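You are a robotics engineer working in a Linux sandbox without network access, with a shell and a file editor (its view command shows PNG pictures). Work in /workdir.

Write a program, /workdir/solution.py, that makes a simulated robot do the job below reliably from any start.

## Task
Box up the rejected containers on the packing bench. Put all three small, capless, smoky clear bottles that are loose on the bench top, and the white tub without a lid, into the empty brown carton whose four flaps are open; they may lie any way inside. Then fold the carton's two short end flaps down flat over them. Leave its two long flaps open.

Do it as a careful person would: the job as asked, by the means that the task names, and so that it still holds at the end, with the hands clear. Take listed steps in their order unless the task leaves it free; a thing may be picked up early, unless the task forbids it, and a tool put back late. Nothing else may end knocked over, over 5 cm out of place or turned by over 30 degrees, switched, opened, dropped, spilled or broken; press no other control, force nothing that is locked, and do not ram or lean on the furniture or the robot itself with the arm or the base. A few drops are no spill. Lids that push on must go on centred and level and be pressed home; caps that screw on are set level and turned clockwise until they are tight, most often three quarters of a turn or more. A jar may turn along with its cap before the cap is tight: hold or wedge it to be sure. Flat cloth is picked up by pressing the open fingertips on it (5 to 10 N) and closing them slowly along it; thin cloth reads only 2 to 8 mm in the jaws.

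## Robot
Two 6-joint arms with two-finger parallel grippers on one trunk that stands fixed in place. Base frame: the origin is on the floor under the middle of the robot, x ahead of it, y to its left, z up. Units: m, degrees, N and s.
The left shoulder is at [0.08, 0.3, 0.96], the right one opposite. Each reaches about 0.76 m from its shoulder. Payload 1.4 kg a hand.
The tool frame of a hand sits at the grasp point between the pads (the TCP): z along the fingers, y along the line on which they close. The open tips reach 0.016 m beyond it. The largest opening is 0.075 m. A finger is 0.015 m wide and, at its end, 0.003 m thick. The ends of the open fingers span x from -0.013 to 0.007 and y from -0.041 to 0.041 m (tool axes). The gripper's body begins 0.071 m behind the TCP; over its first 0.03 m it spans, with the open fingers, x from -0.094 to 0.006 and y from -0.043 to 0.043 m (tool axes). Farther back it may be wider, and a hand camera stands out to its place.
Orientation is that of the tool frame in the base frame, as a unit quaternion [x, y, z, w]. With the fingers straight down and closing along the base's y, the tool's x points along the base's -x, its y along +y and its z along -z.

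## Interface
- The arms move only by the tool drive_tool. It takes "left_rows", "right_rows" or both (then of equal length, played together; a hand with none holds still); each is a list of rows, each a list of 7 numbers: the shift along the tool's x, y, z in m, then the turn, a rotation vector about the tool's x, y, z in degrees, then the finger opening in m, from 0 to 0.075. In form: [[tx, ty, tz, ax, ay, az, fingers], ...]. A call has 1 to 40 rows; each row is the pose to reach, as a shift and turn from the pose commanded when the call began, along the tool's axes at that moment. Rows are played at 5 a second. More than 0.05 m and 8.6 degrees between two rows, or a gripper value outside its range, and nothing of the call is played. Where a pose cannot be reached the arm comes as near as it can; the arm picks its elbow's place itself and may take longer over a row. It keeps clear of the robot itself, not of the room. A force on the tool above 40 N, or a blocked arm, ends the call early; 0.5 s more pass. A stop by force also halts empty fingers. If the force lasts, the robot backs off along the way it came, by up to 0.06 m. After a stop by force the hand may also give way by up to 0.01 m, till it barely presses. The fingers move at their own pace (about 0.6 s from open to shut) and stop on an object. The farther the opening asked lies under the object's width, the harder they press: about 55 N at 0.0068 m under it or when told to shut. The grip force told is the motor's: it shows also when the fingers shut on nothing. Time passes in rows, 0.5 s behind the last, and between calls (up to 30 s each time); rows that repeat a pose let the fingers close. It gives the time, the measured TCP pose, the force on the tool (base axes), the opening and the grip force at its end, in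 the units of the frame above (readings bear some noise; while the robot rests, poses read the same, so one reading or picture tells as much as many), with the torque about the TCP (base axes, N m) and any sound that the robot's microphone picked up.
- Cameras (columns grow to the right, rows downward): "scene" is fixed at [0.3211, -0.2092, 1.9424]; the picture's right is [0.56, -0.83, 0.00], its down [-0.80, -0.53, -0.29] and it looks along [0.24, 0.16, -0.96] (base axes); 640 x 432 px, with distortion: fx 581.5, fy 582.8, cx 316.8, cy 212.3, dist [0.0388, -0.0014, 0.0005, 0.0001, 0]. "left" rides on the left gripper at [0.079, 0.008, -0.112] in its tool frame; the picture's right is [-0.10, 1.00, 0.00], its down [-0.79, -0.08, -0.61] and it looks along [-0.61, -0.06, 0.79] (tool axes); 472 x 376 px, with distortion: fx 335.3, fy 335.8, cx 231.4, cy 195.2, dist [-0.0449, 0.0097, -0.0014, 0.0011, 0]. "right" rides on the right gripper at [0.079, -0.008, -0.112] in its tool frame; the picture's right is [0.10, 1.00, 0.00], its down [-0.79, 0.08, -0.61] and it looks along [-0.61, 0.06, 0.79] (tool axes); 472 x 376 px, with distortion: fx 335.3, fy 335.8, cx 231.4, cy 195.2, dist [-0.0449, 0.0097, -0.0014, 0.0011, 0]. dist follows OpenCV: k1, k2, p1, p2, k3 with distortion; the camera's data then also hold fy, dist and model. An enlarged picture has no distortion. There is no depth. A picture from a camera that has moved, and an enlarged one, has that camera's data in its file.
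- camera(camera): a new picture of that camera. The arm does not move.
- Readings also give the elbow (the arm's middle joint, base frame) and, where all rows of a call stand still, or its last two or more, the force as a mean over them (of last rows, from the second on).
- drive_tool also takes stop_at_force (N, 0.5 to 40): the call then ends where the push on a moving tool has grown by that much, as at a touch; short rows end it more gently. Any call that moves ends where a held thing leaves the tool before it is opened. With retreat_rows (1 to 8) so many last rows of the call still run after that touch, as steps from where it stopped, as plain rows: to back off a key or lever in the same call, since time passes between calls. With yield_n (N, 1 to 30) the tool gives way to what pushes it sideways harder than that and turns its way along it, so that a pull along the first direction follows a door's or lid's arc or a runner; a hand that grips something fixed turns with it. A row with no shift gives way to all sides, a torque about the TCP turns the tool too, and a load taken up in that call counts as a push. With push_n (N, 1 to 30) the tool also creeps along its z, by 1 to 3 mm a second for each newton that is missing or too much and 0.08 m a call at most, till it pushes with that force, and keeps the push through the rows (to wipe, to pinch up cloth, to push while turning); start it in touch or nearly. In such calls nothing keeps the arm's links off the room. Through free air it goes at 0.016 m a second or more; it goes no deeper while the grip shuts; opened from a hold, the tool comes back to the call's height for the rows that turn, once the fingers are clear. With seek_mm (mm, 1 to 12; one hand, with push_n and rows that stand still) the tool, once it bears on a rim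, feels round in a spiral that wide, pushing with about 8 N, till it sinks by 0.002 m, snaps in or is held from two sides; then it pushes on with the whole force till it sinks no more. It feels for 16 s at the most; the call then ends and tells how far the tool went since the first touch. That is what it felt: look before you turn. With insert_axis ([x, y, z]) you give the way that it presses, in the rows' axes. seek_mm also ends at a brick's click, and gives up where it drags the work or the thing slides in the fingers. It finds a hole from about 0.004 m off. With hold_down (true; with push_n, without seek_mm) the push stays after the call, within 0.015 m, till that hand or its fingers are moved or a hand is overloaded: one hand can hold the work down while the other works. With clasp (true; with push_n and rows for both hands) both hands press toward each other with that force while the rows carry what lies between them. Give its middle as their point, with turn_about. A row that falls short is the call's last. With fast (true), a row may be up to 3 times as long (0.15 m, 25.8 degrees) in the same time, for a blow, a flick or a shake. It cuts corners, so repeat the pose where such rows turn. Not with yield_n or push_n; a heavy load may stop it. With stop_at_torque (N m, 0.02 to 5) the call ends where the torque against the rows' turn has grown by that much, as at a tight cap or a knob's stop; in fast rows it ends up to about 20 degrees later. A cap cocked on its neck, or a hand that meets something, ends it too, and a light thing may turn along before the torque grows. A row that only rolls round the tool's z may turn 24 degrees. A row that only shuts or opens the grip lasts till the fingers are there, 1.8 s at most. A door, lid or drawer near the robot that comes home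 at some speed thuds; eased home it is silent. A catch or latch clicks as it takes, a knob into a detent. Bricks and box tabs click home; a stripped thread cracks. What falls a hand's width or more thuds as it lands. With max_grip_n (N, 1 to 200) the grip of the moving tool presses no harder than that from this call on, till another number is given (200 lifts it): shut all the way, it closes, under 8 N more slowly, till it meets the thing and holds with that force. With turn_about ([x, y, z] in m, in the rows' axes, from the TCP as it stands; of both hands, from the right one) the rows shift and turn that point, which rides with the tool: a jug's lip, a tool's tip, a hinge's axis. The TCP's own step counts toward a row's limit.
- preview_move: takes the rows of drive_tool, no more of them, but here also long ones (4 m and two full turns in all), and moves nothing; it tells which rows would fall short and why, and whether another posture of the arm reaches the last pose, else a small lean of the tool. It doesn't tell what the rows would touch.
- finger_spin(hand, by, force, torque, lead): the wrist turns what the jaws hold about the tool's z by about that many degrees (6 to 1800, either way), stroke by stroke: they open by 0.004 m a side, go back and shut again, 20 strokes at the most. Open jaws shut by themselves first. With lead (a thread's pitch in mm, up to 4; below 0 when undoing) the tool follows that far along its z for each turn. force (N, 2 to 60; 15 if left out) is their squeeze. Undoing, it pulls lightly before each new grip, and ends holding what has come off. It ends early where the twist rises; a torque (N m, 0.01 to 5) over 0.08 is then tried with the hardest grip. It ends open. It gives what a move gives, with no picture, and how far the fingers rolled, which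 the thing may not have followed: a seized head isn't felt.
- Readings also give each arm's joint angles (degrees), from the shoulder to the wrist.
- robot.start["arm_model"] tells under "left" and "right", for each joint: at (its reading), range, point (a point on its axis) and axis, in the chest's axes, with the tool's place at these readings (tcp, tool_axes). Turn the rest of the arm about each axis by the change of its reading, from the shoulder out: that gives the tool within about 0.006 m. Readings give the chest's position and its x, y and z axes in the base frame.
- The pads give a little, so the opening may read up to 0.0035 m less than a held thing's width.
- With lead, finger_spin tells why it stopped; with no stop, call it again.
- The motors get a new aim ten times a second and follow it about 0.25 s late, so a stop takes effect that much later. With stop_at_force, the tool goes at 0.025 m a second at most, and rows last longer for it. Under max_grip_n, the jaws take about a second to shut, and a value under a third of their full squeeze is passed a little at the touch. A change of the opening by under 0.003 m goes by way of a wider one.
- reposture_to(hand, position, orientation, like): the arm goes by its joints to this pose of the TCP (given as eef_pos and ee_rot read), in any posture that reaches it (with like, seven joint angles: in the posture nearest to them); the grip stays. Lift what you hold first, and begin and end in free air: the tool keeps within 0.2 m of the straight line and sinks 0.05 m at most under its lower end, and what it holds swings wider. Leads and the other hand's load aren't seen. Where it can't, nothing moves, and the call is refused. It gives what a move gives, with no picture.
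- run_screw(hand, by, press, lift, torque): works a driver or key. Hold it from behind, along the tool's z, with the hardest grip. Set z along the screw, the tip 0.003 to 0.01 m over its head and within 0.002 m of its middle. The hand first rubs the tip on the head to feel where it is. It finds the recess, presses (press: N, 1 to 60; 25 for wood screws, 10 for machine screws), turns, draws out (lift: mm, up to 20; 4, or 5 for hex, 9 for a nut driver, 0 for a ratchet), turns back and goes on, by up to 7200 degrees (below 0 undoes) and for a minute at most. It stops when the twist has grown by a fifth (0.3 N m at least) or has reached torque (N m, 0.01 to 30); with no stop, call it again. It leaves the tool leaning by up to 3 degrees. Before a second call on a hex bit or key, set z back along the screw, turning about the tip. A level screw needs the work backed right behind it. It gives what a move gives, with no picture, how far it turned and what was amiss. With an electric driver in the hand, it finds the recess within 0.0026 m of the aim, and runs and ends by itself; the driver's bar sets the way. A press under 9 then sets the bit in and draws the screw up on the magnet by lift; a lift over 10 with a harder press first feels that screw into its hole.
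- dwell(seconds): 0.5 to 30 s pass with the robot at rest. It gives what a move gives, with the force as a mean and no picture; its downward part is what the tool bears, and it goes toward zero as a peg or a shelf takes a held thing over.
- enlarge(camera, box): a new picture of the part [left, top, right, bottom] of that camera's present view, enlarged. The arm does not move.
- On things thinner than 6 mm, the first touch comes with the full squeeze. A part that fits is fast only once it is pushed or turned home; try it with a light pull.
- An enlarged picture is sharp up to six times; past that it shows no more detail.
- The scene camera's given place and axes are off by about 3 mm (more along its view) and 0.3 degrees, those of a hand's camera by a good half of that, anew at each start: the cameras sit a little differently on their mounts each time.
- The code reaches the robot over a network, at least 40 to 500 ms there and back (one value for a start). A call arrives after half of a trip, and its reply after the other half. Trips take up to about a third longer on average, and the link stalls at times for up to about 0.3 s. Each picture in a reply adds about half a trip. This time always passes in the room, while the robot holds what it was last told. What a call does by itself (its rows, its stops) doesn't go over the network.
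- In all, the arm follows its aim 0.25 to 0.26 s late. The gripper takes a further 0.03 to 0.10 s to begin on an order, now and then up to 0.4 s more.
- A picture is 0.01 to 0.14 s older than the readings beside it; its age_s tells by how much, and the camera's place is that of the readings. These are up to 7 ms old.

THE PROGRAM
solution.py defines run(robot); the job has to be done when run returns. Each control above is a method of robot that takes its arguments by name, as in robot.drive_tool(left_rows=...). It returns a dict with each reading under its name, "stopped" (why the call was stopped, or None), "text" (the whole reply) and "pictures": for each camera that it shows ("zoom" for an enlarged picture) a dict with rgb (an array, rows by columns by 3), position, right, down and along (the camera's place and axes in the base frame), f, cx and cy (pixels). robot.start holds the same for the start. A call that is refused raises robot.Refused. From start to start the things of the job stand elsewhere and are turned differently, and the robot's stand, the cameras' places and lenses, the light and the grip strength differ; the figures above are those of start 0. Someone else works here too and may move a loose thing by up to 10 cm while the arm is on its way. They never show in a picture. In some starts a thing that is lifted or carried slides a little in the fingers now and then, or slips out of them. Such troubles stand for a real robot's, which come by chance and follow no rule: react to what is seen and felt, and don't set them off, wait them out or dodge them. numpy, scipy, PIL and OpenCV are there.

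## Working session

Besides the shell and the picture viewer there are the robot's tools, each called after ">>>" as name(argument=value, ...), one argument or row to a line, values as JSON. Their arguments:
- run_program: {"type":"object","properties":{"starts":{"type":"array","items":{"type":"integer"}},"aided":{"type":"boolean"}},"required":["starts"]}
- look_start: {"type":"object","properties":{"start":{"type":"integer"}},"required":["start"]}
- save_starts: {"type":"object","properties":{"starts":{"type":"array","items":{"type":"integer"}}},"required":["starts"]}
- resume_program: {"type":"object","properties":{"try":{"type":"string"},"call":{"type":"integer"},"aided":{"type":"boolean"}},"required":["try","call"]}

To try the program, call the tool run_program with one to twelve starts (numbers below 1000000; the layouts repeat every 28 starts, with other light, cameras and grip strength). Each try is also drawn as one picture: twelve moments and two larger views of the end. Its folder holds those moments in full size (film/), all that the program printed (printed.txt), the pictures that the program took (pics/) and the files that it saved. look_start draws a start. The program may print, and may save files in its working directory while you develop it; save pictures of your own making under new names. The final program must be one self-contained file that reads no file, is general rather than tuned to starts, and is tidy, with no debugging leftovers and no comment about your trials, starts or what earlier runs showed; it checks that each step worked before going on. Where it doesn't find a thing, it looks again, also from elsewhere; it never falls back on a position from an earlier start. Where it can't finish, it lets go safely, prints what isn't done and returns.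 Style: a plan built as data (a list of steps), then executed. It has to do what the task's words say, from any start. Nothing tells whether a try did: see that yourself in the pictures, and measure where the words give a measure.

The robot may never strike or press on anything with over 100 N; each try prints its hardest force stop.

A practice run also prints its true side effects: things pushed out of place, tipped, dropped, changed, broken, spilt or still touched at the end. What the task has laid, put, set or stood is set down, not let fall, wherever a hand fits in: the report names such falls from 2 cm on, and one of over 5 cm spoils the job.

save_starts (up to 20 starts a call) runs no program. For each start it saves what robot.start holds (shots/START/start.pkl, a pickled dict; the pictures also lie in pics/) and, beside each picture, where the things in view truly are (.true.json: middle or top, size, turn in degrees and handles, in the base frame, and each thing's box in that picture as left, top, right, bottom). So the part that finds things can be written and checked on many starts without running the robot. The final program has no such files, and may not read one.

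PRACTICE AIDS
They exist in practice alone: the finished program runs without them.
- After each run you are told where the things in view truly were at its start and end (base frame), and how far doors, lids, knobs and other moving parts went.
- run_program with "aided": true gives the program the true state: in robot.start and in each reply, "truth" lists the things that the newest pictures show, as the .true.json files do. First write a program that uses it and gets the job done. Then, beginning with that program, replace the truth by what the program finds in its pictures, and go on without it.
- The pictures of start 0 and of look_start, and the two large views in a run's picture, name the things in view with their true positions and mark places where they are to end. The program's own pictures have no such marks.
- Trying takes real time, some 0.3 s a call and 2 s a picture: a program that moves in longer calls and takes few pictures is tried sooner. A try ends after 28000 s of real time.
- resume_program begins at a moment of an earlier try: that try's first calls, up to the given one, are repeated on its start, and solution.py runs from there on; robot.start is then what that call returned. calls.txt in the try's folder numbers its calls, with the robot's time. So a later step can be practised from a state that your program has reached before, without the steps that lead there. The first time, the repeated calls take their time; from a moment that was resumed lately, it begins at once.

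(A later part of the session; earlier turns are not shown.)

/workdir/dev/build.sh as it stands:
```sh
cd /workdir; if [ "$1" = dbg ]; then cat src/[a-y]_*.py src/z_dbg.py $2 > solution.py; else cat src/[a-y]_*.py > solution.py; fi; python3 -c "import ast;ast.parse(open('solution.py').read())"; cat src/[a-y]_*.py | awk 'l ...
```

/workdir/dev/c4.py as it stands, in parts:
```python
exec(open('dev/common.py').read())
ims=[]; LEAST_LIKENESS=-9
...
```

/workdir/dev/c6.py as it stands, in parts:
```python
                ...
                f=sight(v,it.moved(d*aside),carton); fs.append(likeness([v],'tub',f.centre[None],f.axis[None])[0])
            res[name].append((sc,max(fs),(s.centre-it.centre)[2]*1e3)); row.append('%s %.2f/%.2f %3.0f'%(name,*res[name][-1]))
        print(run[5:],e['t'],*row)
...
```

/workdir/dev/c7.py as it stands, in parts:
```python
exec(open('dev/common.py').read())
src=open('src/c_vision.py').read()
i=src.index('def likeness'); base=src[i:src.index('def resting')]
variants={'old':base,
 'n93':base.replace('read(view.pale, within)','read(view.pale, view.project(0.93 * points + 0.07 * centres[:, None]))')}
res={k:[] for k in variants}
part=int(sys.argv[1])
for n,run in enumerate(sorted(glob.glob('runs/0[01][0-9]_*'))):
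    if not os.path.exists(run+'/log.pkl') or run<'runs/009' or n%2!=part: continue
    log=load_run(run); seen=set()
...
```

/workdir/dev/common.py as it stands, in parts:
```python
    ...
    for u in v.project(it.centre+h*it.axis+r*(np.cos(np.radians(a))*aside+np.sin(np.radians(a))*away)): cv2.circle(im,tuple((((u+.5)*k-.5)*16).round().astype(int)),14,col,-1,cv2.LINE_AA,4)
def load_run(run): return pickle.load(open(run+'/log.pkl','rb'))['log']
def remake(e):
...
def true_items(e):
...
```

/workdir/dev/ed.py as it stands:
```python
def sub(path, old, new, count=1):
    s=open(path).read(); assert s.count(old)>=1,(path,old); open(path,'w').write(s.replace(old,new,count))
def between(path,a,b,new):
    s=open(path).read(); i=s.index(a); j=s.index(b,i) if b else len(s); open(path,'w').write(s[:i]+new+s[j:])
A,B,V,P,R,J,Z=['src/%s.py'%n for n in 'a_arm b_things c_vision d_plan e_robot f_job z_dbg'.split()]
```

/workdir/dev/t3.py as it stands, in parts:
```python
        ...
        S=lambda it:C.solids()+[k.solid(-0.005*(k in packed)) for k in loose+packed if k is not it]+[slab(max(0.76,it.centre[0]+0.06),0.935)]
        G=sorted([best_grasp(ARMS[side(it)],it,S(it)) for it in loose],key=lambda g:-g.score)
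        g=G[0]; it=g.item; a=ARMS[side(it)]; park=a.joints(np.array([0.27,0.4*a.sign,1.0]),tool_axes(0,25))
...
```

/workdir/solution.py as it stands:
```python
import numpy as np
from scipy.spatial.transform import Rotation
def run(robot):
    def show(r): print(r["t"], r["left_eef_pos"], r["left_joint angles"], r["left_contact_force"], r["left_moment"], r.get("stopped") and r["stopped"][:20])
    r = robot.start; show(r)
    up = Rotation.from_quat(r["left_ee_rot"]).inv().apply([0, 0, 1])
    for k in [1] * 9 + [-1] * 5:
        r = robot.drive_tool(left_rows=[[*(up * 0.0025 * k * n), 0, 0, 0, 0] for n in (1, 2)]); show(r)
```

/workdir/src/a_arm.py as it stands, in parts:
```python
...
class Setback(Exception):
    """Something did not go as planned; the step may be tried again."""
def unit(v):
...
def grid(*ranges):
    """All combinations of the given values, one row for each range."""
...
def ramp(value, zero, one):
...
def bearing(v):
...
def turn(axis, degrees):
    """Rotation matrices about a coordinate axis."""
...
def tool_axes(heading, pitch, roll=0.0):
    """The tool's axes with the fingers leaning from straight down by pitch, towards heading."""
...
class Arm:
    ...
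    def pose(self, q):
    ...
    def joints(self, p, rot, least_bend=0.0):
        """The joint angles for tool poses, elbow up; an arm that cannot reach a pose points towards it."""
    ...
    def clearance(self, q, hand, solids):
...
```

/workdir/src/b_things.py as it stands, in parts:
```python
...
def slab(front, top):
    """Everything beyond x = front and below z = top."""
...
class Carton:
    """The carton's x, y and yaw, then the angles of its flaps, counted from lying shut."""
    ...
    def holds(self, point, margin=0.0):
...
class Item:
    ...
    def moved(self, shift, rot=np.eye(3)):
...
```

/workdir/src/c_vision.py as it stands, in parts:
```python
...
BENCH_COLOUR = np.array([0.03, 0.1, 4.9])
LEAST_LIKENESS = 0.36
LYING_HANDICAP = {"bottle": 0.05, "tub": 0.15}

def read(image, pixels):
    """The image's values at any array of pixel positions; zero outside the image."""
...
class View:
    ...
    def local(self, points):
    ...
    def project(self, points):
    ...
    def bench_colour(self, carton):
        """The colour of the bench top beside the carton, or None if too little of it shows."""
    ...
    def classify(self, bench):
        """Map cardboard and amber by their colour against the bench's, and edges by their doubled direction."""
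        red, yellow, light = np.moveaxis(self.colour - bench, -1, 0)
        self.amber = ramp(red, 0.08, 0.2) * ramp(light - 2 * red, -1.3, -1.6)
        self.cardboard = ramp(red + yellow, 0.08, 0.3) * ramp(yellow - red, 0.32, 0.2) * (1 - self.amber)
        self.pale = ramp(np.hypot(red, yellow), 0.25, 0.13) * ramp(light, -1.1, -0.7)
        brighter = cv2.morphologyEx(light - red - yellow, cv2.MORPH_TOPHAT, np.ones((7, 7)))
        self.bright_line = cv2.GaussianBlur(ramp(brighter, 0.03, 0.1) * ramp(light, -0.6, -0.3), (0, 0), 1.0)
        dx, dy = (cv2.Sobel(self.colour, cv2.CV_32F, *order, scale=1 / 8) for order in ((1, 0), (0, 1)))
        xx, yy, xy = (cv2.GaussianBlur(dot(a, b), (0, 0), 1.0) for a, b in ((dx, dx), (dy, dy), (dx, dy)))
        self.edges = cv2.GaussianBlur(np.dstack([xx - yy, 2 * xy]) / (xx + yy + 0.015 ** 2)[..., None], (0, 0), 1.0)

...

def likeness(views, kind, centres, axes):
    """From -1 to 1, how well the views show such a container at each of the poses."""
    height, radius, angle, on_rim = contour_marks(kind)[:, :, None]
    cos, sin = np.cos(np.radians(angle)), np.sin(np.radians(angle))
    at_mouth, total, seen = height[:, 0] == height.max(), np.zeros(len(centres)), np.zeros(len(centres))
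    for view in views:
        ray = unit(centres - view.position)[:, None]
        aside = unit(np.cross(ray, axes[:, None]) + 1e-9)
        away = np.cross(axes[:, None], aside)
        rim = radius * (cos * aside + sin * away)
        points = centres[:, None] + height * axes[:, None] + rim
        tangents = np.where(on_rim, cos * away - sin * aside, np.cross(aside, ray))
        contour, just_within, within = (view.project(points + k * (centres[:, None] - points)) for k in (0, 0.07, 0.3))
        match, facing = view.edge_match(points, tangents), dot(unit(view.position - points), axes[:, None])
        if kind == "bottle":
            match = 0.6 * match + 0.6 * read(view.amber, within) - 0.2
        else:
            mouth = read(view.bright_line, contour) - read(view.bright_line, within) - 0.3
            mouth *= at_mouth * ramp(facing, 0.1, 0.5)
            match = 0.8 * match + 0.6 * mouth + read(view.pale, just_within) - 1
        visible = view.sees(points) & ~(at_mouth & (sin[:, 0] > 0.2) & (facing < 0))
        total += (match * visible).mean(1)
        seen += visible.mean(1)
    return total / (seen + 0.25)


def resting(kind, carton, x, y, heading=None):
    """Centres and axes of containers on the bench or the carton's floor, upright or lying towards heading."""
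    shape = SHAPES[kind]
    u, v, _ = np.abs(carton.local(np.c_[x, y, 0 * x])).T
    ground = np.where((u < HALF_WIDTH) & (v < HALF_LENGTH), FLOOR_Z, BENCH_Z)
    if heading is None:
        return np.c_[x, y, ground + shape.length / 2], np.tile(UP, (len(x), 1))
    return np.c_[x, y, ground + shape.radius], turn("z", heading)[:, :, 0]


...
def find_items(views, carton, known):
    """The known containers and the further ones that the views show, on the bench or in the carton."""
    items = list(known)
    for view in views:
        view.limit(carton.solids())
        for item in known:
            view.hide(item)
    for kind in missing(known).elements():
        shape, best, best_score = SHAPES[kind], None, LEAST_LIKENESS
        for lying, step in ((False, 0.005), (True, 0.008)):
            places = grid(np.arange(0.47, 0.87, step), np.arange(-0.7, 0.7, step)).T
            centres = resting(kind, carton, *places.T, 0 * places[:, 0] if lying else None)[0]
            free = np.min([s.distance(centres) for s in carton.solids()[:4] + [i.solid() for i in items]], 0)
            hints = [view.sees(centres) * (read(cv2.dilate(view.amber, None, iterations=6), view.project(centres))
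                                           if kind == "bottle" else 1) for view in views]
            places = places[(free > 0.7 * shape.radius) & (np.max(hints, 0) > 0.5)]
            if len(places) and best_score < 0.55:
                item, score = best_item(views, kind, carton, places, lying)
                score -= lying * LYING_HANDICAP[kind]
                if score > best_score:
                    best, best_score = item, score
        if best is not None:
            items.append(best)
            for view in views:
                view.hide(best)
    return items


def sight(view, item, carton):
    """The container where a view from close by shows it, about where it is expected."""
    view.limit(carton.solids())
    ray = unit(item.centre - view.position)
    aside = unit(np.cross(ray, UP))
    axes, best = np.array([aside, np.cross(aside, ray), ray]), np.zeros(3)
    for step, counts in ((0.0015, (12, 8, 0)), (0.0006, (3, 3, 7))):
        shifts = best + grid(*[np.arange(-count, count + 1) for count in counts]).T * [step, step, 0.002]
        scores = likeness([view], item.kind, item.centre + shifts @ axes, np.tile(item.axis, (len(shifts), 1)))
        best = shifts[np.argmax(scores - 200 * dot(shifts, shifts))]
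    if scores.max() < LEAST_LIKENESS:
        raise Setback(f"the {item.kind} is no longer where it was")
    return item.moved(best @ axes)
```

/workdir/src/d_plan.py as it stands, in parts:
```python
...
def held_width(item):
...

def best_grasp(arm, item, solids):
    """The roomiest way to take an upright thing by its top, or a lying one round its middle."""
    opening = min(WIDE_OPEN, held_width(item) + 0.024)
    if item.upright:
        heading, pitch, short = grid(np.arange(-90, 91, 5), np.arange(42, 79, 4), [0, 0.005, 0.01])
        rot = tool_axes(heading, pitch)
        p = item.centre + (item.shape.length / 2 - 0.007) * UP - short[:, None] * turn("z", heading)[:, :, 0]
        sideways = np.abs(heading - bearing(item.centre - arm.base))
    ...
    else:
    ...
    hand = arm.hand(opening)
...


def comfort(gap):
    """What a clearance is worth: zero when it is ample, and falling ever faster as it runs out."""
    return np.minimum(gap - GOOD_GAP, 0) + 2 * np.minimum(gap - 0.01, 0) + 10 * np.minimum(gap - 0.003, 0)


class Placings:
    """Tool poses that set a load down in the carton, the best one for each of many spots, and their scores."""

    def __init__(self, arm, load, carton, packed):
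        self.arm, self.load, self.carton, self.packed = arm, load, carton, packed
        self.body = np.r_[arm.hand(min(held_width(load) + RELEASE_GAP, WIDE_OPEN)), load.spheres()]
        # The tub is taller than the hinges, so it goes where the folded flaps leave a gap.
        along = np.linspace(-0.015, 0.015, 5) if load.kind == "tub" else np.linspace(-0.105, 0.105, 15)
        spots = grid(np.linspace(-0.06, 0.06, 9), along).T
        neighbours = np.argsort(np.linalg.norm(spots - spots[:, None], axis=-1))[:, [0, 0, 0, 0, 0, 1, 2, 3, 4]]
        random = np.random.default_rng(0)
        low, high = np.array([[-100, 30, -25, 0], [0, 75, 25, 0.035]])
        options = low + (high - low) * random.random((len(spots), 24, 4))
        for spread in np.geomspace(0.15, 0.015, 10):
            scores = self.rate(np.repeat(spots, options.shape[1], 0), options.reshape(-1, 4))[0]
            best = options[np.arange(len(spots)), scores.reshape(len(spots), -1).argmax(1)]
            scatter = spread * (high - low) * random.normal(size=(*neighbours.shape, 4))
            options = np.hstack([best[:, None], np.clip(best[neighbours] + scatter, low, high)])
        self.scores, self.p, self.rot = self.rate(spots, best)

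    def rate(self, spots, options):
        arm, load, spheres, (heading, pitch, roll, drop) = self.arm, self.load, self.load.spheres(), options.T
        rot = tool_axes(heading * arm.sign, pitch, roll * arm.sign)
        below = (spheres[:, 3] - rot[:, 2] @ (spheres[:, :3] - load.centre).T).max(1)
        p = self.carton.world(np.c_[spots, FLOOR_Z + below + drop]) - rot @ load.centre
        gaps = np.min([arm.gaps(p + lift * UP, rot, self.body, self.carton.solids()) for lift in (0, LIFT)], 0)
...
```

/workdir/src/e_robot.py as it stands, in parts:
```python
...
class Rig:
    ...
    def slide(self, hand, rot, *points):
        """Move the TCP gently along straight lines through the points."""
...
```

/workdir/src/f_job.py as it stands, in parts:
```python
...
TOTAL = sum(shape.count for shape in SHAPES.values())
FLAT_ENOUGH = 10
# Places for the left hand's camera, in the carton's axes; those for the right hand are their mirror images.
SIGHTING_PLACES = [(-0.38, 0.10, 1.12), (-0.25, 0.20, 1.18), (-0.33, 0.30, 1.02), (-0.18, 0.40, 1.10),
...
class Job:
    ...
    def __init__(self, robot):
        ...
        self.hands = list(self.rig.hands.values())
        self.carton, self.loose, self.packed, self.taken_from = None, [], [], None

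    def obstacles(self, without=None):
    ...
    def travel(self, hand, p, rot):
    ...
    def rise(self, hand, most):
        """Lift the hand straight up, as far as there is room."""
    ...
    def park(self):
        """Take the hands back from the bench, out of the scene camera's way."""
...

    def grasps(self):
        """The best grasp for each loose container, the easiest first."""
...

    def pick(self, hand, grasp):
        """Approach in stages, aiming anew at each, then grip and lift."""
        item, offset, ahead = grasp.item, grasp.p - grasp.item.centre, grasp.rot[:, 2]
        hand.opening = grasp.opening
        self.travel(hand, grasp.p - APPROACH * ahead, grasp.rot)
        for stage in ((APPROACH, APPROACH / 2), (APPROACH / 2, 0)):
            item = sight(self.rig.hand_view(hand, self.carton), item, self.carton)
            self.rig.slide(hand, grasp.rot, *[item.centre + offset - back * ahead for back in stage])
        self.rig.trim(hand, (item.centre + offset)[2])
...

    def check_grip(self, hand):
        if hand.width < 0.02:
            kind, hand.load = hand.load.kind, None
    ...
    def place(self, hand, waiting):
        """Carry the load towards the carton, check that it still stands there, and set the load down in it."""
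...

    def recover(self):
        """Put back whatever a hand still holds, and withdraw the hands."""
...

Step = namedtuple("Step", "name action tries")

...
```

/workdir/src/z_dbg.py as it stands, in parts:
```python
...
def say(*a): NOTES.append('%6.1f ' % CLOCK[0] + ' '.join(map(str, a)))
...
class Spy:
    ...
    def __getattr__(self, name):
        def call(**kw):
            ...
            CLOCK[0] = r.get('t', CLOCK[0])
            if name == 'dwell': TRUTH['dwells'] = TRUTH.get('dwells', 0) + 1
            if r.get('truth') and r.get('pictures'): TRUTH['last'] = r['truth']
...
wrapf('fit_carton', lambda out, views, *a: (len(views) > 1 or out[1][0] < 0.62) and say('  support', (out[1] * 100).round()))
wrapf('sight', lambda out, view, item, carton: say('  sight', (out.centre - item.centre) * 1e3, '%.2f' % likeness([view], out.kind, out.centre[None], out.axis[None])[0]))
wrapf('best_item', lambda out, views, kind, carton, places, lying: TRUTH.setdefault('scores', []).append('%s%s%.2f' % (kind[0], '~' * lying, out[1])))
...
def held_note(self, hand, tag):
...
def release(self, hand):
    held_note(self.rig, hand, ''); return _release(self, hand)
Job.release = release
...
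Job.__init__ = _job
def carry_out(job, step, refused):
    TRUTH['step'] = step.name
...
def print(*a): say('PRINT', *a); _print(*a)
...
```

View /workdir/dev/v.png

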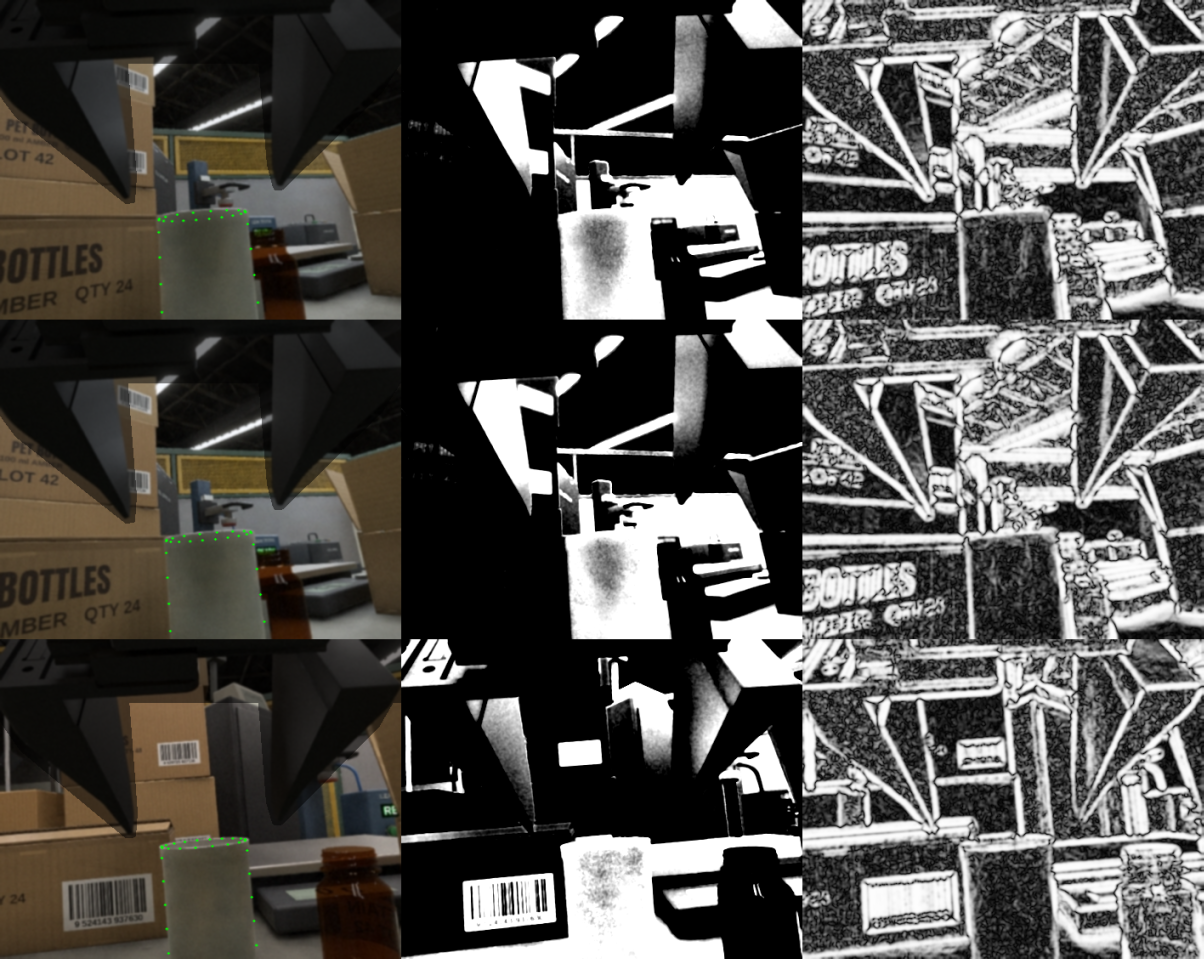

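```bash
cd /workdir; cat > dev/c9.py <<'E'
exec(open('dev/common.py').read())
src=open('src/c_vision.py').read()
i=src.index('def likeness'); base=src[i:src.index('def resting')]
old=open('runs/017_start81/solution.py').read(); old=old[old.index('def likeness'):old.index('def resting')]
variants={'old':(old,0),'oldP':(old,1),'newP':(base.replace('facing < 0','facing < -0.07'),1),'oldQ':(old,2),'newQ':(base.replace('facing < 0','facing < -0.07'),2)}
exec(src[src.index('def sight'):].replace('< LEAST_LIKENESS','< -9'))
res={k:[] for k in variants}; kind='tub'
for run in sorted(glob.glob('runs/0[0-9][0-9]_*')):
    if not os.path.exists(run+'/log.pkl') or run<'runs/009' or '012_' in run: continue
    last=dict.fromkeys(['scene','left','right'],BENCH_COLOUR)
    log=load_run(run); c0=[e['carton'] for e in log if e['carton'] is not None][0]
    for k,e in enumerate(log):
        if e['cam']!='left': continue
        v=remake(e); carton=Carton(c0 if e['carton'] is None else e['carton'])
        b=v.bench_colour(carton)
        if b is not None: last[e['cam']]=b
        v.classify(last[e['cam']])
        if not e['step'].startswith('pack') or e['width']<0.07: continue
        its=[i for i in true_items(e) if i.kind==kind and 0.1<v.local(i.centre)[2]<0.3 and np.abs(v.project(i.centre)[0]-236)<60 and not carton.holds(i.centre)]
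        if not its: continue
        it=min(its,key=lambda i:v.local(i.centre)[2]); row=[]
        red,yellow,light=np.moveaxis(v.colour-last['left'],-1,0)
        pales=[v.pale,ramp(np.hypot(red, yellow), 0.25, 0.13) * ramp(light, -1.4, -1.0),ramp(np.hypot(red, yellow-0.05), 0.22, 0.12) * ramp(light, -1.4, -1.0)]
        for name,(code,pk) in variants.items():
            v.pale=pales[pk].astype(np.float32)
            exec(code); s=sight(v,it,carton); sc=likeness([v],kind,s.centre[None],s.axis[None])[0]
            aside=unit(np.cross(it.centre-v.position,UP)); fs=[]
            for d in (-0.045,0.045,-0.08,0.08):
                f=sight(v,it.moved(d*aside),carton); fs.append(likeness([v],kind,f.centre[None],f.axis[None])[0])
            res[name].append((sc,max(fs),*(s.centre-it.centre)*1e3)); row.append('%s %.2f/%.2f %3.0f'%(name,*np.array(res[name][-1])[[0,1,4]]))
        if res['old'][-1][0]<0.4 or np.ptp([r[-1][4] for r in res.values()])>2.5: print(run[5:],e['t'],kind,*row)
for k,a in res.items(): a=np.array(a); print(k,len(a),np.percentile(a[:,0],[0,10,50]),np.percentile(a[:,1],[50,90,100]),a[:,2:].std(0))
E
OMP_NUM_THREADS=1 python3 dev/c9.py | sed 's/  */ /g'
```

```text
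009_start13 191.2 tub old 0.49/0.18 -1 oldP 0.49/0.19 -1 newP 0.42/0.26 3 oldQ 0.55/0.19 -1 newQ 0.50/0.26 -1
011_start40 158.1 tub old 0.58/0.27 -1 oldP 0.58/0.28 -1 newP 0.52/0.31 -1 oldQ 0.58/0.28 -1 newQ 0.52/0.31 2
013_start75 97.7 tub old 0.58/0.24 -1 oldP 0.58/0.24 -1 newP 0.52/0.23 3 oldQ 0.58/0.24 -1 newQ 0.52/0.24 3
017_start81 158.6 tub old 0.27/0.03 1 oldP 0.30/0.04 1 newP 0.34/0.11 -1 oldQ 0.32/0.04 1 newQ 0.36/0.12 -1
017_start81 173.9 tub old 0.22/0.02 1 oldP 0.28/0.09 -1 newP 0.36/0.10 -1 oldQ 0.30/0.09 -1 newQ 0.37/0.11 -1
017_start81 189.3 tub old 0.34/0.05 2 oldP 0.34/0.06 2 newP 0.34/0.19 1 oldQ 0.35/0.14 2 newQ 0.34/0.19 1
017_start81 204.3 tub old 0.31/0.04 2 oldP 0.33/0.08 3 newP 0.36/0.19 -0 oldQ 0.33/0.09 2 newQ 0.35/0.19 -1
017_start81 220.4 tub old 0.30/0.05 2 oldP 0.31/0.07 1 newP 0.35/0.13 -1 oldQ 0.32/0.06 1 newQ 0.36/0.14 -1
017_start81 235.9 tub old 0.35/0.05 2 oldP 0.35/0.07 2 newP 0.33/0.06 -1 oldQ 0.36/0.06 2 newQ 0.35/0.18 -1
old 54 [0.22 0.38 0.53] [0.15 0.22 0.29] [2.59 4.08 1.35]
oldP 54 [0.28 0.39 0.53] [0.16 0.23 0.29] [2.56 4.07 1.34]
newP 54 [0.33 0.38 0.48] [0.18 0.24 0.31] [2.75 4.12 1.59]
oldQ 54 [0.3 0.39 0.54] [0.16 0.24 0.29] [2.61 3.97 1.33]
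newQ 54 [0.34 0.39 0.49] [0.19 0.24 0.31] [2.58 4.23 1.51]
```

```bash
cd /workdir; python3 - <<'E'
exec(open('dev/ed.py').read())
old=open('runs/017_start81/solution.py').read(); old=old[old.index('def likeness'):old.index('def resting')]
between(V,'def likeness','def resting',old)
sub(V,"self.pale = ramp(np.hypot(red, yellow), 0.25, 0.13) * ramp(light, -1.1, -0.7)","self.pale = ramp(np.hypot(red, yellow - 0.05), 0.22, 0.12) * ramp(light, -1.4, -1.0)")
sub(V,'''def sight(view, item, carton):
''','''def sight(view, item, carton, least_likeness):
''')
sub(V,'scores.max() < LEAST_LIKENESS','scores.max() < least_likeness')
between(P,'def best_grasp','class Placings','''def comfort(gap):
    """What a clearance is worth: zero when it is ample, and falling ever faster as it runs out."""
    return np.minimum(gap - GOOD_GAP, 0) + 2 * np.minimum(gap - 0.01, 0) + 10 * np.minimum(gap - 0.003, 0)


def best_grasp(arm, item, solids, failed):
    """The roomiest way to take an upright thing by its top, or a lying one round its middle, unlike failed ways."""
    opening = min(WIDE_OPEN, held_width(item) + 0.024)
    if item.upright:
        heading, pitch, short = grid(np.arange(-90, 91, 5), np.arange(42, 79, 4), [0, 0.005, 0.01])
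        rot = tool_axes(heading, pitch)
        p = item.centre + (item.shape.length / 2 - 0.007) * UP - short[:, None] * turn("z", heading)[:, :, 0]
        sideways = np.abs(heading - bearing(item.centre - arm.base))
        cost = 5e-5 * sideways + 1e-4 * np.abs(pitch - 58) + 4e-4 * np.maximum(np.abs(pitch - 58) - 8, 0) + short
    else:
        rot = tool_axes(*grid(np.arange(-90, 91, 10), np.arange(10, 61, 5), np.arange(-90, 91, 10)))
        p = np.tile(item.centre + 0.004 * UP, (len(rot), 1))
        skew, slant = np.abs(rot[:, :, 1] @ item.axis), np.abs(rot[:, 2, 1])
        cost = 0.02 * (skew + slant) + np.maximum(skew - 0.55, 0) + np.maximum(slant - 0.45, 0)
    cost += sum(0.01 * ramp(np.linalg.norm(rot - grasp.rot, axis=(1, 2)), 0.5, 0) for grasp in failed)
    hand = arm.hand(opening)
    shifts = [LIFT * UP] + [-back * rot[:, :, 2] for back in (0, APPROACH / 2, APPROACH)]
    gaps = np.min([arm.gaps(p + shift, rot, hand, solids) for shift in shifts], 0)
    gaps[arm.clearance(arm.joints(p, rot), hand, [BENCH]) < 0.003] = -1
    scores = comfort(gaps) - cost
    best = np.argmax(scores)
    return Grasp(scores[best], arm, item, p[best], rot[best], opening)


''')
sub(J,'''        self.carton, self.loose, self.packed, self.taken_from = None, [], [], None
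''','''        self.carton, self.loose, self.packed, self.tried, self.taken_from = None, [], [], [], None
''')
between(J,'    def grasps(self):','    def pick(','''    def failed_grasps(self, item):
        """The grasps that have been tried on a container which is still in the same place."""
        return [grasp for grasp in self.tried if np.linalg.norm(grasp.item.centre - item.centre) < 0.008]

    def grasps(self):
        """The best grasp for each loose container within reach, the easiest first."""
        grasps = []
        for item in self.loose:
            solids = self.obstacles(item) + [slab(max(EQUIPMENT_X, item.centre[0] + 0.06), EQUIPMENT_TOP)]
            arms = [hand.arm for hand in self.hands if self.carton.local(item.centre)[1] * hand.arm.sign > -HALF_LENGTH]
            options = [best_grasp(arm, item, solids, self.failed_grasps(item)) for arm in arms]
            grasps.append(max(options, key=lambda grasp: grasp.score))
        grasps = sorted((grasp for grasp in grasps if grasp.score > comfort(-0.5)), key=lambda grasp: -grasp.score)
        if not grasps or grasps[0].score < comfort(-0.015):
            raise Setback("no further container is in sight and within reach")
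        return grasps

''')
sub(J,'''        hand.opening = grasp.opening
        self.travel''','''        # A poor view will do for a thing that a second survey has found in the same place.
        least_likeness = LEAST_LIKENESS / 2 if self.failed_grasps(item) else LEAST_LIKENESS
        self.tried.append(grasp)
        hand.opening = grasp.opening
        self.travel''')
sub(J,'item, self.carton)\n            self.rig.slide','item, self.carton, least_likeness)\n            self.rig.slide')
between(J,'    def recover(self):','Step = namedtuple','''    def put_back(self, hand):
        p, rot = self.taken_from
        if np.linalg.norm(hand.pose()[0] - p) > 1.5 * LIFT:
            self.rise(hand, LIFT)
            self.travel(hand, p + LIFT * UP, rot)
        self.rig.slide(hand, rot, p)
        self.release(hand)

    def withdraw(self):
        """Put back whatever a hand still holds, and take the hands away from the bench."""
        for hand in self.hands:
            if hand.load is not None and hand.width > LEAST_WIDTH:
                self.put_back(hand)
            hand.load = None
            if hand.pose()[0][0] > 0.35:
                self.rise(hand, 0.07)
        self.park()
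        self.loose = []


''')
sub(J,'if hand.width < 0.02:','if hand.width <= LEAST_WIDTH:')
sub(J,'FLAT_ENOUGH = 10\n','LEAST_WIDTH, FLAT_ENOUGH = 0.02, 10\n')
between(J,'def carry_out(','def run(','''def attempt(name, action, refused):
    try:
        action()
    except (Setback, refused) as setback:
        print(f"{name}: {setback}")
        return False
    return True


def carry_out(job, step, refused):
    """Try a step until it has worked. After a setback the hands let go and withdraw before anything else is done."""
    for _ in range(step.tries):
        if attempt(step.name, step.action, refused):
            return True
        if not any(attempt("withdrawing", job.withdraw, refused) for _ in range(4)):
            break
    return False


''')
sub(Z,"lambda out, view, item, carton: say('  sight'","lambda out, view, item, carton, least: say('  sight'")
sub('dev/t3.py',"it,S(it)) for it in loose]","it,S(it),[]) for it in loose]")
sub('dev/c7.py',"""variants={'old':base,
 'n93':base.replace('read(view.pale, within)','read(view.pale, view.project(0.93 * points + 0.07 * centres[:, None]))')}""","variants={'new':base}")
sub('dev/c7.py',"runs/0[01][0-9]_*","runs/0[0-9][0-9]_*")
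E
sh dev/build.sh dbg; export OMP_NUM_THREADS=1
(python3 dev/c7.py 0 > dev/o0.txt & python3 dev/c7.py 1 > dev/o1.txt; wait); cat dev/o0.txt dev/o1.txt | sort -k2,2 -k4,4 | awk '{printf "%s %s %s; ", substr($1,10),$2,$4}'
```

```text
1222
76 in 0.38/0.21; 83 in 0.38/0.30; 13 in 0.42/0.18; 23 in 0.42/0.18; 38 in 0.43/0.24; 77 in 0.47/0.16; 42 in 0.48/0.14; 82 in 0.49/0.26; 24 in 0.51/0.18; 37 in 0.51/0.24; 73 in 0.52/0.13; 37 in 0.52/0.25; 75 in 0.54/0.18; 78 in 0.56/0.16; 0 in 0.58/0.09; 44 in 0.59/0.11; 40 in 0.60/0.18; 43 in 0.61/0.14; 30 in 0.68/0.23; 74 in 0.69/0.21; 30 in 0.69/0.23; 34 in 0.73/0.18; 64 in 0.81/0.20; 39 in 0.85/0.24; 32 in 0.86/0.28; 38 out 0.50/0.23; 0 out 0.52/0.09; 23 out 0.53/0.17; 44 out 0.54/0.11; 82 out 0.56/0.25; 43 out 0.58/0.14; 83 out 0.58/0.31; 64 out 0.59/0.20; 37 out 0.60/0.23; 37 out 0.60/0.25; 78 out 0.61/0.16; 76 out 0.62/0.21; 77 out 0.63/0.16; 40 out 0.63/0.18; 34 out 0.63/0.19; 42 out 0.64/0.14; 32 out 0.66/0.25; 81 out 0.68/0.21; 73 out 0.72/0.13; 13 out 0.72/0.18; 75 out 0.72/0.19; 30 out 0.73/0.23; 30 out 0.73/0.23; 24 out 0.74/0.19; 74 out 0.75/0.22; 39 out 0.75/0.24; 
```

```bash
cd /workdir; python3 - <<'E'
exec(open('dev/ed.py').read())
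sub(V,'LEAST_LIKENESS = 0.36\n','FOUND_LIKENESS, SIGHTED_LIKENESS = 0.4, 0.34\n')
sub(V,'None, LEAST_LIKENESS','None, FOUND_LIKENESS')
sub(J,'LEAST_LIKENESS / 2 if self.failed_grasps(item) else LEAST_LIKENESS','SIGHTED_LIKENESS / 2 if self.failed_grasps(item) else SIGHTED_LIKENESS')
sub(Z,"            if name == 'dwell'","            if name == 'drive_tool':\n                f = max(np.linalg.norm(r[s + '_contact_force']) for s in SIDES)\n                if f > 17: say('  force %.0f' % f, [r[s + '_joint angles'][3] for s in SIDES])\n            if name == 'dwell'")
sub(Z,"    held_note(self.rig, hand, ''); return","    return")
E
grep -n LEAST_LIKENESS src/*.py; sh dev/build.sh dbg
```

```text
1222
```

>>> run_program(
  starts=[76,81,103,110,57,59],
  aided=true,
)

```text
start 76: the program ran to its end; ended at 299 s after 116 calls; force stops 0; side effects: none; picture: runs/019_start76/film.png
truly, at the start (base frame, m): retained sample bottle middle [0.636, -0.318, 0.862], turned 108.0 degrees; bench carton middle [0.593, -0.029, 0.871], turned 88.0 degrees; retained sample bottle middle [0.67, 0.183, 0.862], turned 18.0 degrees; cracked bottle middle [0.592, -0.401, 0.862], turned 86.0 degrees; small tub middle [0.679, 0.28, 0.869], turned -1.0 degrees; bench carton first short flap middle [0.599, 0.133, 0.968], turned to 100.0 degrees (shut 0.0, open 115.0); bench carton second short flap middle [0.586, -0.193, 0.968], turned to 103.0 degrees (shut 0.0, open 115.0); bench carton first long flap middle [0.476, -0.024, 0.973], turned to 106.0 degrees (shut 0.0, open 115.0); tool drawer middle [0.624, -0.4, 0.695], slid to 0.0 (shut 0.0, open 0.36); bench carton second long flap middle [0.713, -0.034, 0.972], turned to 109.0 degrees (shut 0.0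, open 115.0)
truly, at the end (base frame, m): retained sample bottle middle [0.627, 0.009, 0.868], turned 157.0 degrees; bench carton middle [0.593, -0.029, 0.871], turned 88.0 degrees; retained sample bottle middle [0.589, -0.1, 0.868], turned 5.0 degrees; cracked bottle middle [0.589, 0.071, 0.868], turned 166.0 degrees; small tub middle [0.586, -0.024, 0.875], turned -66.0 degrees; bench carton first short flap middle [0.597, 0.075, 0.92], turned to -0.0 degrees (shut 0.0, open 115.0); bench carton second short flap middle [0.589, -0.133, 0.92], turned to -0.0 degrees (shut 0.0, open 115.0); bench carton first long flap middle [0.476, -0.024, 0.973], turned to 106.1 degrees (shut 0.0, open 115.0)
truly, parts that move: bench carton first short flap turns from 0 (shut) to 115 (open) degrees: 100 at the start, -0 to 100 on the way, -0 at the end; bench carton second short flap turns from 0 (shut) to 115 (open) degrees: 103 at the start, -0 to 103 on the way, -0 at the end; bench carton first long flap turns from 0 (shut) to 115 (open) degrees: 106 at the start, 106 to 106.1 on the way, 106.1 at the end; tool drawer slides from 0 (shut) to 360 (open) mm: 0 at the start, 0 to 0 on the way, 0 at the end; bench carton second long flap turns from 0 (shut) to 115 (open) degrees: 109 at the start, 109 to 109.1 on the way, 109.1 at the end; packed carton first long flap turns from 0 (shut) to 115 (open) degrees: 3.7 at the start, 3.7 to 3.7 on the way, 3.7 at the end; packed carton second short flap turns from 0 (shut) to 115 (open) degrees: -0 at the start, -0 to -0 on the way, -0 at the end; scale tare button slides from 0 (shut) to 5 (open) mm: -0 at the start, -0 to -0 on the way, -0 at the end
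The containers are in the carton and its short flaps are down.

start 81: the program ran to its end; ended at 291 s after 117 calls; force stops 0; side effects: none; picture: runs/019_start81/film.png
truly, at the start (base frame, m): retained sample bottle middle [0.56, -0.311, 0.862], turned 43.0 degrees; bench carton middle [0.6, 0.0, 0.871], turned -90.0 degrees; retained sample bottle middle [0.703, 0.357, 0.862], turned 126.0 degrees; cracked bottle middle [0.636, -0.438, 0.862], turned 18.0 degrees; small tub middle [0.691, 0.439, 0.869], turned 99.0 degrees; bench carton first short flap middle [0.6, -0.162, 0.968], turned to 100.0 degrees (shut 0.0, open 115.0); bench carton second short flap middle [0.6, 0.164, 0.968], turned to 103.0 degrees (shut 0.0, open 115.0); bench carton second long flap middle [0.48, 0.0, 0.972], turned to 109.0 degrees (shut 0.0, open 115.0); tool drawer middle [0.624, -0.4, 0.695], slid to 0.0 (shut 0.0, open 0.36); bench carton first long flap middle [0.717, 0.0, 0.973], turned to 106.0 degrees (shut 0.0, open 115.0)
truly, at the end (base frame, m): retained sample bottle middle [0.604, 0.074, 0.868], turned 104.0 degrees; bench carton middle [0.6, 0.0, 0.871], turned -90.0 degrees; retained sample bottle middle [0.553, -0.097, 0.868], turned 53.0 degrees; cracked bottle middle [0.651, 0.01, 0.868], turned 79.0 degrees; small tub middle [0.581, 0.013, 0.875], turned 39.0 degrees; bench carton first short flap middle [0.6, -0.104, 0.92], turned to -0.0 degrees (shut 0.0, open 115.0); bench carton second short flap middle [0.6, 0.104, 0.92], turned to -0.0 degrees (shut 0.0, open 115.0)
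truly, parts that move: bench carton first short flap turns from 0 (shut) to 115 (open) degrees: 100 at the start, -0 to 100 on the way, -0 at the end; bench carton second short flap turns from 0 (shut) to 115 (open) degrees: 103 at the start, -0 to 103 on the way, -0 at the end; bench carton second long flap turns from 0 (shut) to 115 (open) degrees: 109 at the start, 109 to 109.1 on the way, 109.1 at the end; tool drawer slides from 0 (shut) to 360 (open) mm: 0 at the start, 0 to 0 on the way, 0 at the end; bench carton first long flap turns from 0 (shut) to 115 (open) degrees: 106 at the start, 106 to 106.1 on the way, 106.1 at the end; packed carton first long flap turns from 0 (shut) to 115 (open) degrees: 3.7 at the start, 3.7 to 3.7 on the way, 3.7 at the end; packed carton second short flap turns from 0 (shut) to 115 (open) degrees: -0 at the start, -0 to -0 on the way, -0 at the end; packed carton second long flap turns from 0 (shut) to 115 (open) degrees: 6.7 at the start, 6.7 to 6.7 on the way, 6.7 at the end
The containers are in the carton and its short flaps are down.

start 103: the program ran to its end; ended at 322 s after 118 calls; force stops 0; side effects: none; picture: runs/019_start103/film.png
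truly, at the start (base frame, m): retained sample bottle middle [0.718, -0.26, 0.862], turned -75.0 degrees; bench carton middle [0.65, 0.0, 0.871], turned -90.0 degrees; retained sample bottle middle [0.654, 0.247, 0.862], turned -163.0 degrees; cracked bottle middle [0.679, -0.447, 0.862], turned -93.0 degrees; small tub middle [0.585, 0.412, 0.869], turned 142.0 degrees; bench carton first short flap middle [0.65, -0.162, 0.968], turned to 100.0 degrees (shut 0.0, open 115.0); bench carton second short flap middle [0.65, 0.164, 0.968], turned to 103.0 degrees (shut 0.0, open 115.0); bench carton second long flap middle [0.53, 0.0, 0.972], turned to 109.0 degrees (shut 0.0, open 115.0); tool drawer middle [0.674, -0.4, 0.695], slid to 0.0 (shut 0.0, open 0.36)
truly, at the end (base frame, m): retained sample bottle middle [0.639, 0.025, 0.868], turned -13.0 degrees; bench carton middle [0.65, 0.0, 0.871], turned -90.0 degrees; retained sample bottle middle [0.636, -0.024, 0.868], turned 164.0 degrees; cracked bottle middle [0.699, -0.068, 0.868], turned -51.0 degrees; small tub middle [0.696, 0.009, 0.875], turned 104.0 degrees; bench carton first short flap middle [0.65, -0.104, 0.92], turned to -0.0 degrees (shut 0.0, open 115.0); bench carton second short flap middle [0.65, 0.104, 0.92], turned to -0.0 degrees (shut 0.0, open 115.0)
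truly, parts that move: bench carton first short flap turns from 0 (shut) to 115 (open) degrees: 100 at the start, -0 to 100 on the way, -0 at the end; bench carton second short flap turns from 0 (shut) to 115 (open) degrees: 103 at the start, -0 to 103 on the way, -0 at the end; bench carton second long flap turns from 0 (shut) to 115 (open) degrees: 109 at the start, 109 to 109.2 on the way, 109.2 at the end; tool drawer slides from 0 (shut) to 360 (open) mm: 0 at the start, 0 to 0 on the way, 0 at the end; bench carton first long flap turns from 0 (shut) to 115 (open) degrees: 106 at the start, 106 to 106.1 on the way, 106.1 at the end; packed carton first long flap turns from 0 (shut) to 115 (open) degrees: 3.7 at the start, 3.7 to 3.7 on the way, 3.7 at the end; packed carton second short flap turns from 0 (shut) to 115 (open) degrees: -0 at the start, -0 to -0 on the way, -0 at the end; supply drawer slides from 0 (shut) to 360 (open) mm: 0 at the start, 0 to 0 on the way, 0 at the end
The containers are in the carton and its short flaps are down.

start 110: the program ran to its end; ended at 301 s after 120 calls; force stops 0; side effects: none; picture: runs/019_start110/film.png
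truly, at the start (base frame, m): retained sample bottle middle [0.57, -0.313, 0.862], turned -18.0 degrees; bench carton middle [0.629, -0.01, 0.871], turned -86.0 degrees; retained sample bottle middle [0.71, 0.257, 0.862], turned 141.0 degrees; cracked bottle middle [0.738, -0.302, 0.862], turned -147.0 degrees; small tub middle [0.73, 0.406, 0.869], turned -100.0 degrees; bench carton first short flap middle [0.641, -0.171, 0.968], turned to 100.0 degrees (shut 0.0, open 115.0); bench carton second short flap middle [0.617, 0.154, 0.968], turned to 103.0 degrees (shut 0.0, open 115.0); bench carton second long flap middle [0.51, -0.019, 0.972], turned to 109.0 degrees (shut 0.0, open 115.0); tool drawer middle [0.674, -0.4, 0.695], slid to 0.0 (shut 0.0, open 0.36)
truly, at the end (base frame, m): retained sample bottle middle [0.61, 0.025, 0.868], turned 57.0 degrees; bench carton middle [0.629, -0.01, 0.871], turned -86.0 degrees; retained sample bottle middle [0.619, -0.039, 0.868], turned 73.0 degrees; cracked bottle middle [0.69, -0.068, 0.868], turned -121.0 degrees; small tub middle [0.673, 0.007, 0.875], turned -143.0 degrees; bench carton first short flap middle [0.637, -0.114, 0.92], turned to -0.0 degrees (shut 0.0, open 115.0); bench carton second short flap middle [0.621, 0.094, 0.92], turned to -0.0 degrees (shut 0.0, open 115.0)
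truly, parts that move: bench carton first short flap turns from 0 (shut) to 115 (open) degrees: 100 at the start, -0 to 100 on the way, -0 at the end; bench carton second short flap turns from 0 (shut) to 115 (open) degrees: 103 at the start, -0 to 103 on the way, -0 at the end; bench carton second long flap turns from 0 (shut) to 115 (open) degrees: 109 at the start, 109 to 109.1 on the way, 109.1 at the end; tool drawer slides from 0 (shut) to 360 (open) mm: 0 at the start, 0 to 0 on the way, 0 at the end; bench carton first long flap turns from 0 (shut) to 115 (open) degrees: 106 at the start, 106 to 106.1 on the way, 106.1 at the end; packed carton first long flap turns from 0 (shut) to 115 (open) degrees: 3.7 at the start, 3.7 to 3.7 on the way, 3.7 at the end; packed carton second short flap turns from 0 (shut) to 115 (open) degrees: -0 at the start, -0 to -0 on the way, -0 at the end; packed carton second long flap turns from 0 (shut) to 115 (open) degrees: 6.7 at the start, 6.7 to 6.7 on the way, 6.7 at the end
The containers are in the carton and its short flaps are down.

start 57: the program ran to its end; ended at 416 s after 157 calls; force stops 0; side effects: none; picture: runs/019_start57/film.png
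truly, at the start (base frame, m): retained sample bottle middle [0.673, -0.311, 0.862], turned -89.0 degrees; bench carton middle [0.558, 0.034, 0.871], turned 90.0 degrees; retained sample bottle middle [0.595, 0.298, 0.862], turned -33.0 degrees; cracked bottle middle [0.705, -0.43, 0.862], turned 113.0 degrees; small tub middle [0.671, 0.391, 0.869], turned 38.0 degrees; bench carton first short flap middle [0.557, 0.196, 0.968], turned to 100.0 degrees (shut 0.0, open 115.0); bench carton second short flap middle [0.559, -0.13, 0.968], turned to 103.0 degrees (shut 0.0, open 115.0); bench carton first long flap middle [0.441, 0.033, 0.973], turned to 106.0 degrees (shut 0.0, open 115.0); tool drawer middle [0.624, -0.45, 0.695], slid to 0.0 (shut 0.0, open 0.36); bench carton second long flap middle [0.678, 0.035, 0.972], turned to 109.0 degrees (shut 0.0, open 115.0); packed carton first long flap middle [0.817, 0.418, 0.928], turned to 3.7 degrees (shut 0.0, open 115.0)
truly, at the end (base frame, m): retained sample bottle middle [0.563, 0.123, 0.868], turned -23.0 degrees; bench carton middle [0.559, 0.034, 0.871], turned 90.0 degrees; retained sample bottle middle [0.601, -0.015, 0.868], turned -93.0 degrees; cracked bottle middle [0.605, 0.059, 0.868], turned 170.0 degrees; small tub middle [0.536, 0.051, 0.875], turned -34.0 degrees; bench carton first short flap middle [0.558, 0.138, 0.92], turned to -0.0 degrees (shut 0.0, open 115.0); bench carton second short flap middle [0.56, -0.07, 0.92], turned to -0.0 degrees (shut 0.0, open 115.0); bench carton first long flap middle [0.442, 0.033, 0.973], turned to 106.2 degrees (shut 0.0, open 115.0)
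truly, parts that move: bench carton first short flap turns from 0 (shut) to 115 (open) degrees: 100 at the start, -0 to 100 on the way, -0 at the end; bench carton second short flap turns from 0 (shut) to 115 (open) degrees: 103 at the start, -0 to 103 on the way, -0 at the end; bench carton first long flap turns from 0 (shut) to 115 (open) degrees: 106 at the start, 106 to 106.2 on the way, 106.2 at the end; tool drawer slides from 0 (shut) to 360 (open) mm: 0 at the start, 0 to 0 on the way, 0 at the end; bench carton second long flap turns from 0 (shut) to 115 (open) degrees: 109 at the start, 109 to 109.2 on the way, 109.2 at the end; packed carton first long flap turns from 0 (shut) to 115 (open) degrees: 3.7 at the start, 3.7 to 3.7 on the way, 3.7 at the end; packed carton second short flap turns from 0 (shut) to 115 (open) degrees: -0 at the start, -0 to -0 on the way, -0 at the end; packed carton first short flap turns from 0 (shut) to 115 (open) degrees: -0 at the start, -0 to -0 on the way, -0 at the end
pack container 1 of 4: the bottle is no longer where it was
fold the short flaps: a short flap is not flat
fold the short flaps: a short flap is not flat
fold the short flaps: a short flap is not flat
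Not done: fold the short flaps

start 59: the program ran to its end; ended at 266 s after 118 calls; force stops 0; side effects: none; picture: runs/019_start59/film.png
truly, at the start (base frame, m): retained sample bottle middle [0.57, -0.156, 0.862], turned -70.0 degrees; bench carton middle [0.573, 0.082, 0.871], turned -90.0 degrees; retained sample bottle middle [0.52, 0.394, 0.862], turned 11.0 degrees; cracked bottle middle [0.507, -0.414, 0.862], turned 165.0 degrees; small tub middle [0.662, 0.384, 0.869], turned -108.0 degrees; bench carton first short flap middle [0.574, -0.08, 0.968], turned to 100.0 degrees (shut 0.0, open 115.0); bench carton second short flap middle [0.572, 0.246, 0.968], turned to 103.0 degrees (shut 0.0, open 115.0); bench carton second long flap middle [0.453, 0.081, 0.972], turned to 109.0 degrees (shut 0.0, open 115.0); tool drawer middle [0.624, -0.35, 0.695], slid to 0.0 (shut 0.0, open 0.36); bench carton first long flap middle [0.69, 0.083, 0.973], turned to 106.0 degrees (shut 0.0, open 115.0)
truly, at the end (base frame, m): retained sample bottle middle [0.561, 0.144, 0.868], turned -14.0 degrees; bench carton middle [0.573, 0.082, 0.871], turned -90.0 degrees; retained sample bottle middle [0.621, 0.012, 0.868], turned -46.0 degrees; cracked bottle middle [0.601, 0.079, 0.868], turned -124.0 degrees; small tub middle [0.54, 0.087, 0.875], turned 160.0 degrees; bench carton first short flap middle [0.574, -0.022, 0.92], turned to -0.0 degrees (shut 0.0, open 115.0); bench carton second short flap middle [0.573, 0.186, 0.92], turned to -0.0 degrees (shut 0.0, open 115.0); bench carton second long flap middle [0.454, 0.081, 0.972], turned to 109.2 degrees (shut 0.0, open 115.0)
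truly, parts that move: bench carton first short flap turns from 0 (shut) to 115 (open) degrees: 100 at the start, -0 to 100 on the way, -0 at the end; bench carton second short flap turns from 0 (shut) to 115 (open) degrees: 103 at the start, -0 to 103 on the way, -0 at the end; bench carton second long flap turns from 0 (shut) to 115 (open) degrees: 109 at the start, 109 to 109.2 on the way, 109.2 at the end; tool drawer slides from 0 (shut) to 360 (open) mm: 0 at the start, 0 to 0 on the way, 0 at the end; bench carton first long flap turns from 0 (shut) to 115 (open) degrees: 106 at the start, 106 to 106.1 on the way, 106.1 at the end; packed carton first long flap turns from 0 (shut) to 115 (open) degrees: 3.7 at the start, 3.7 to 3.7 on the way, 3.7 at the end; packed carton second short flap turns from 0 (shut) to 115 (open) degrees: -0 at the start, -0 to -0 on the way, -0 at the end; scale tare button slides from 0 (shut) to 5 (open) mm: -0 at the start, -0 to -0 on the way, -0 at the end
The containers are in the carton and its short flaps are down.
```

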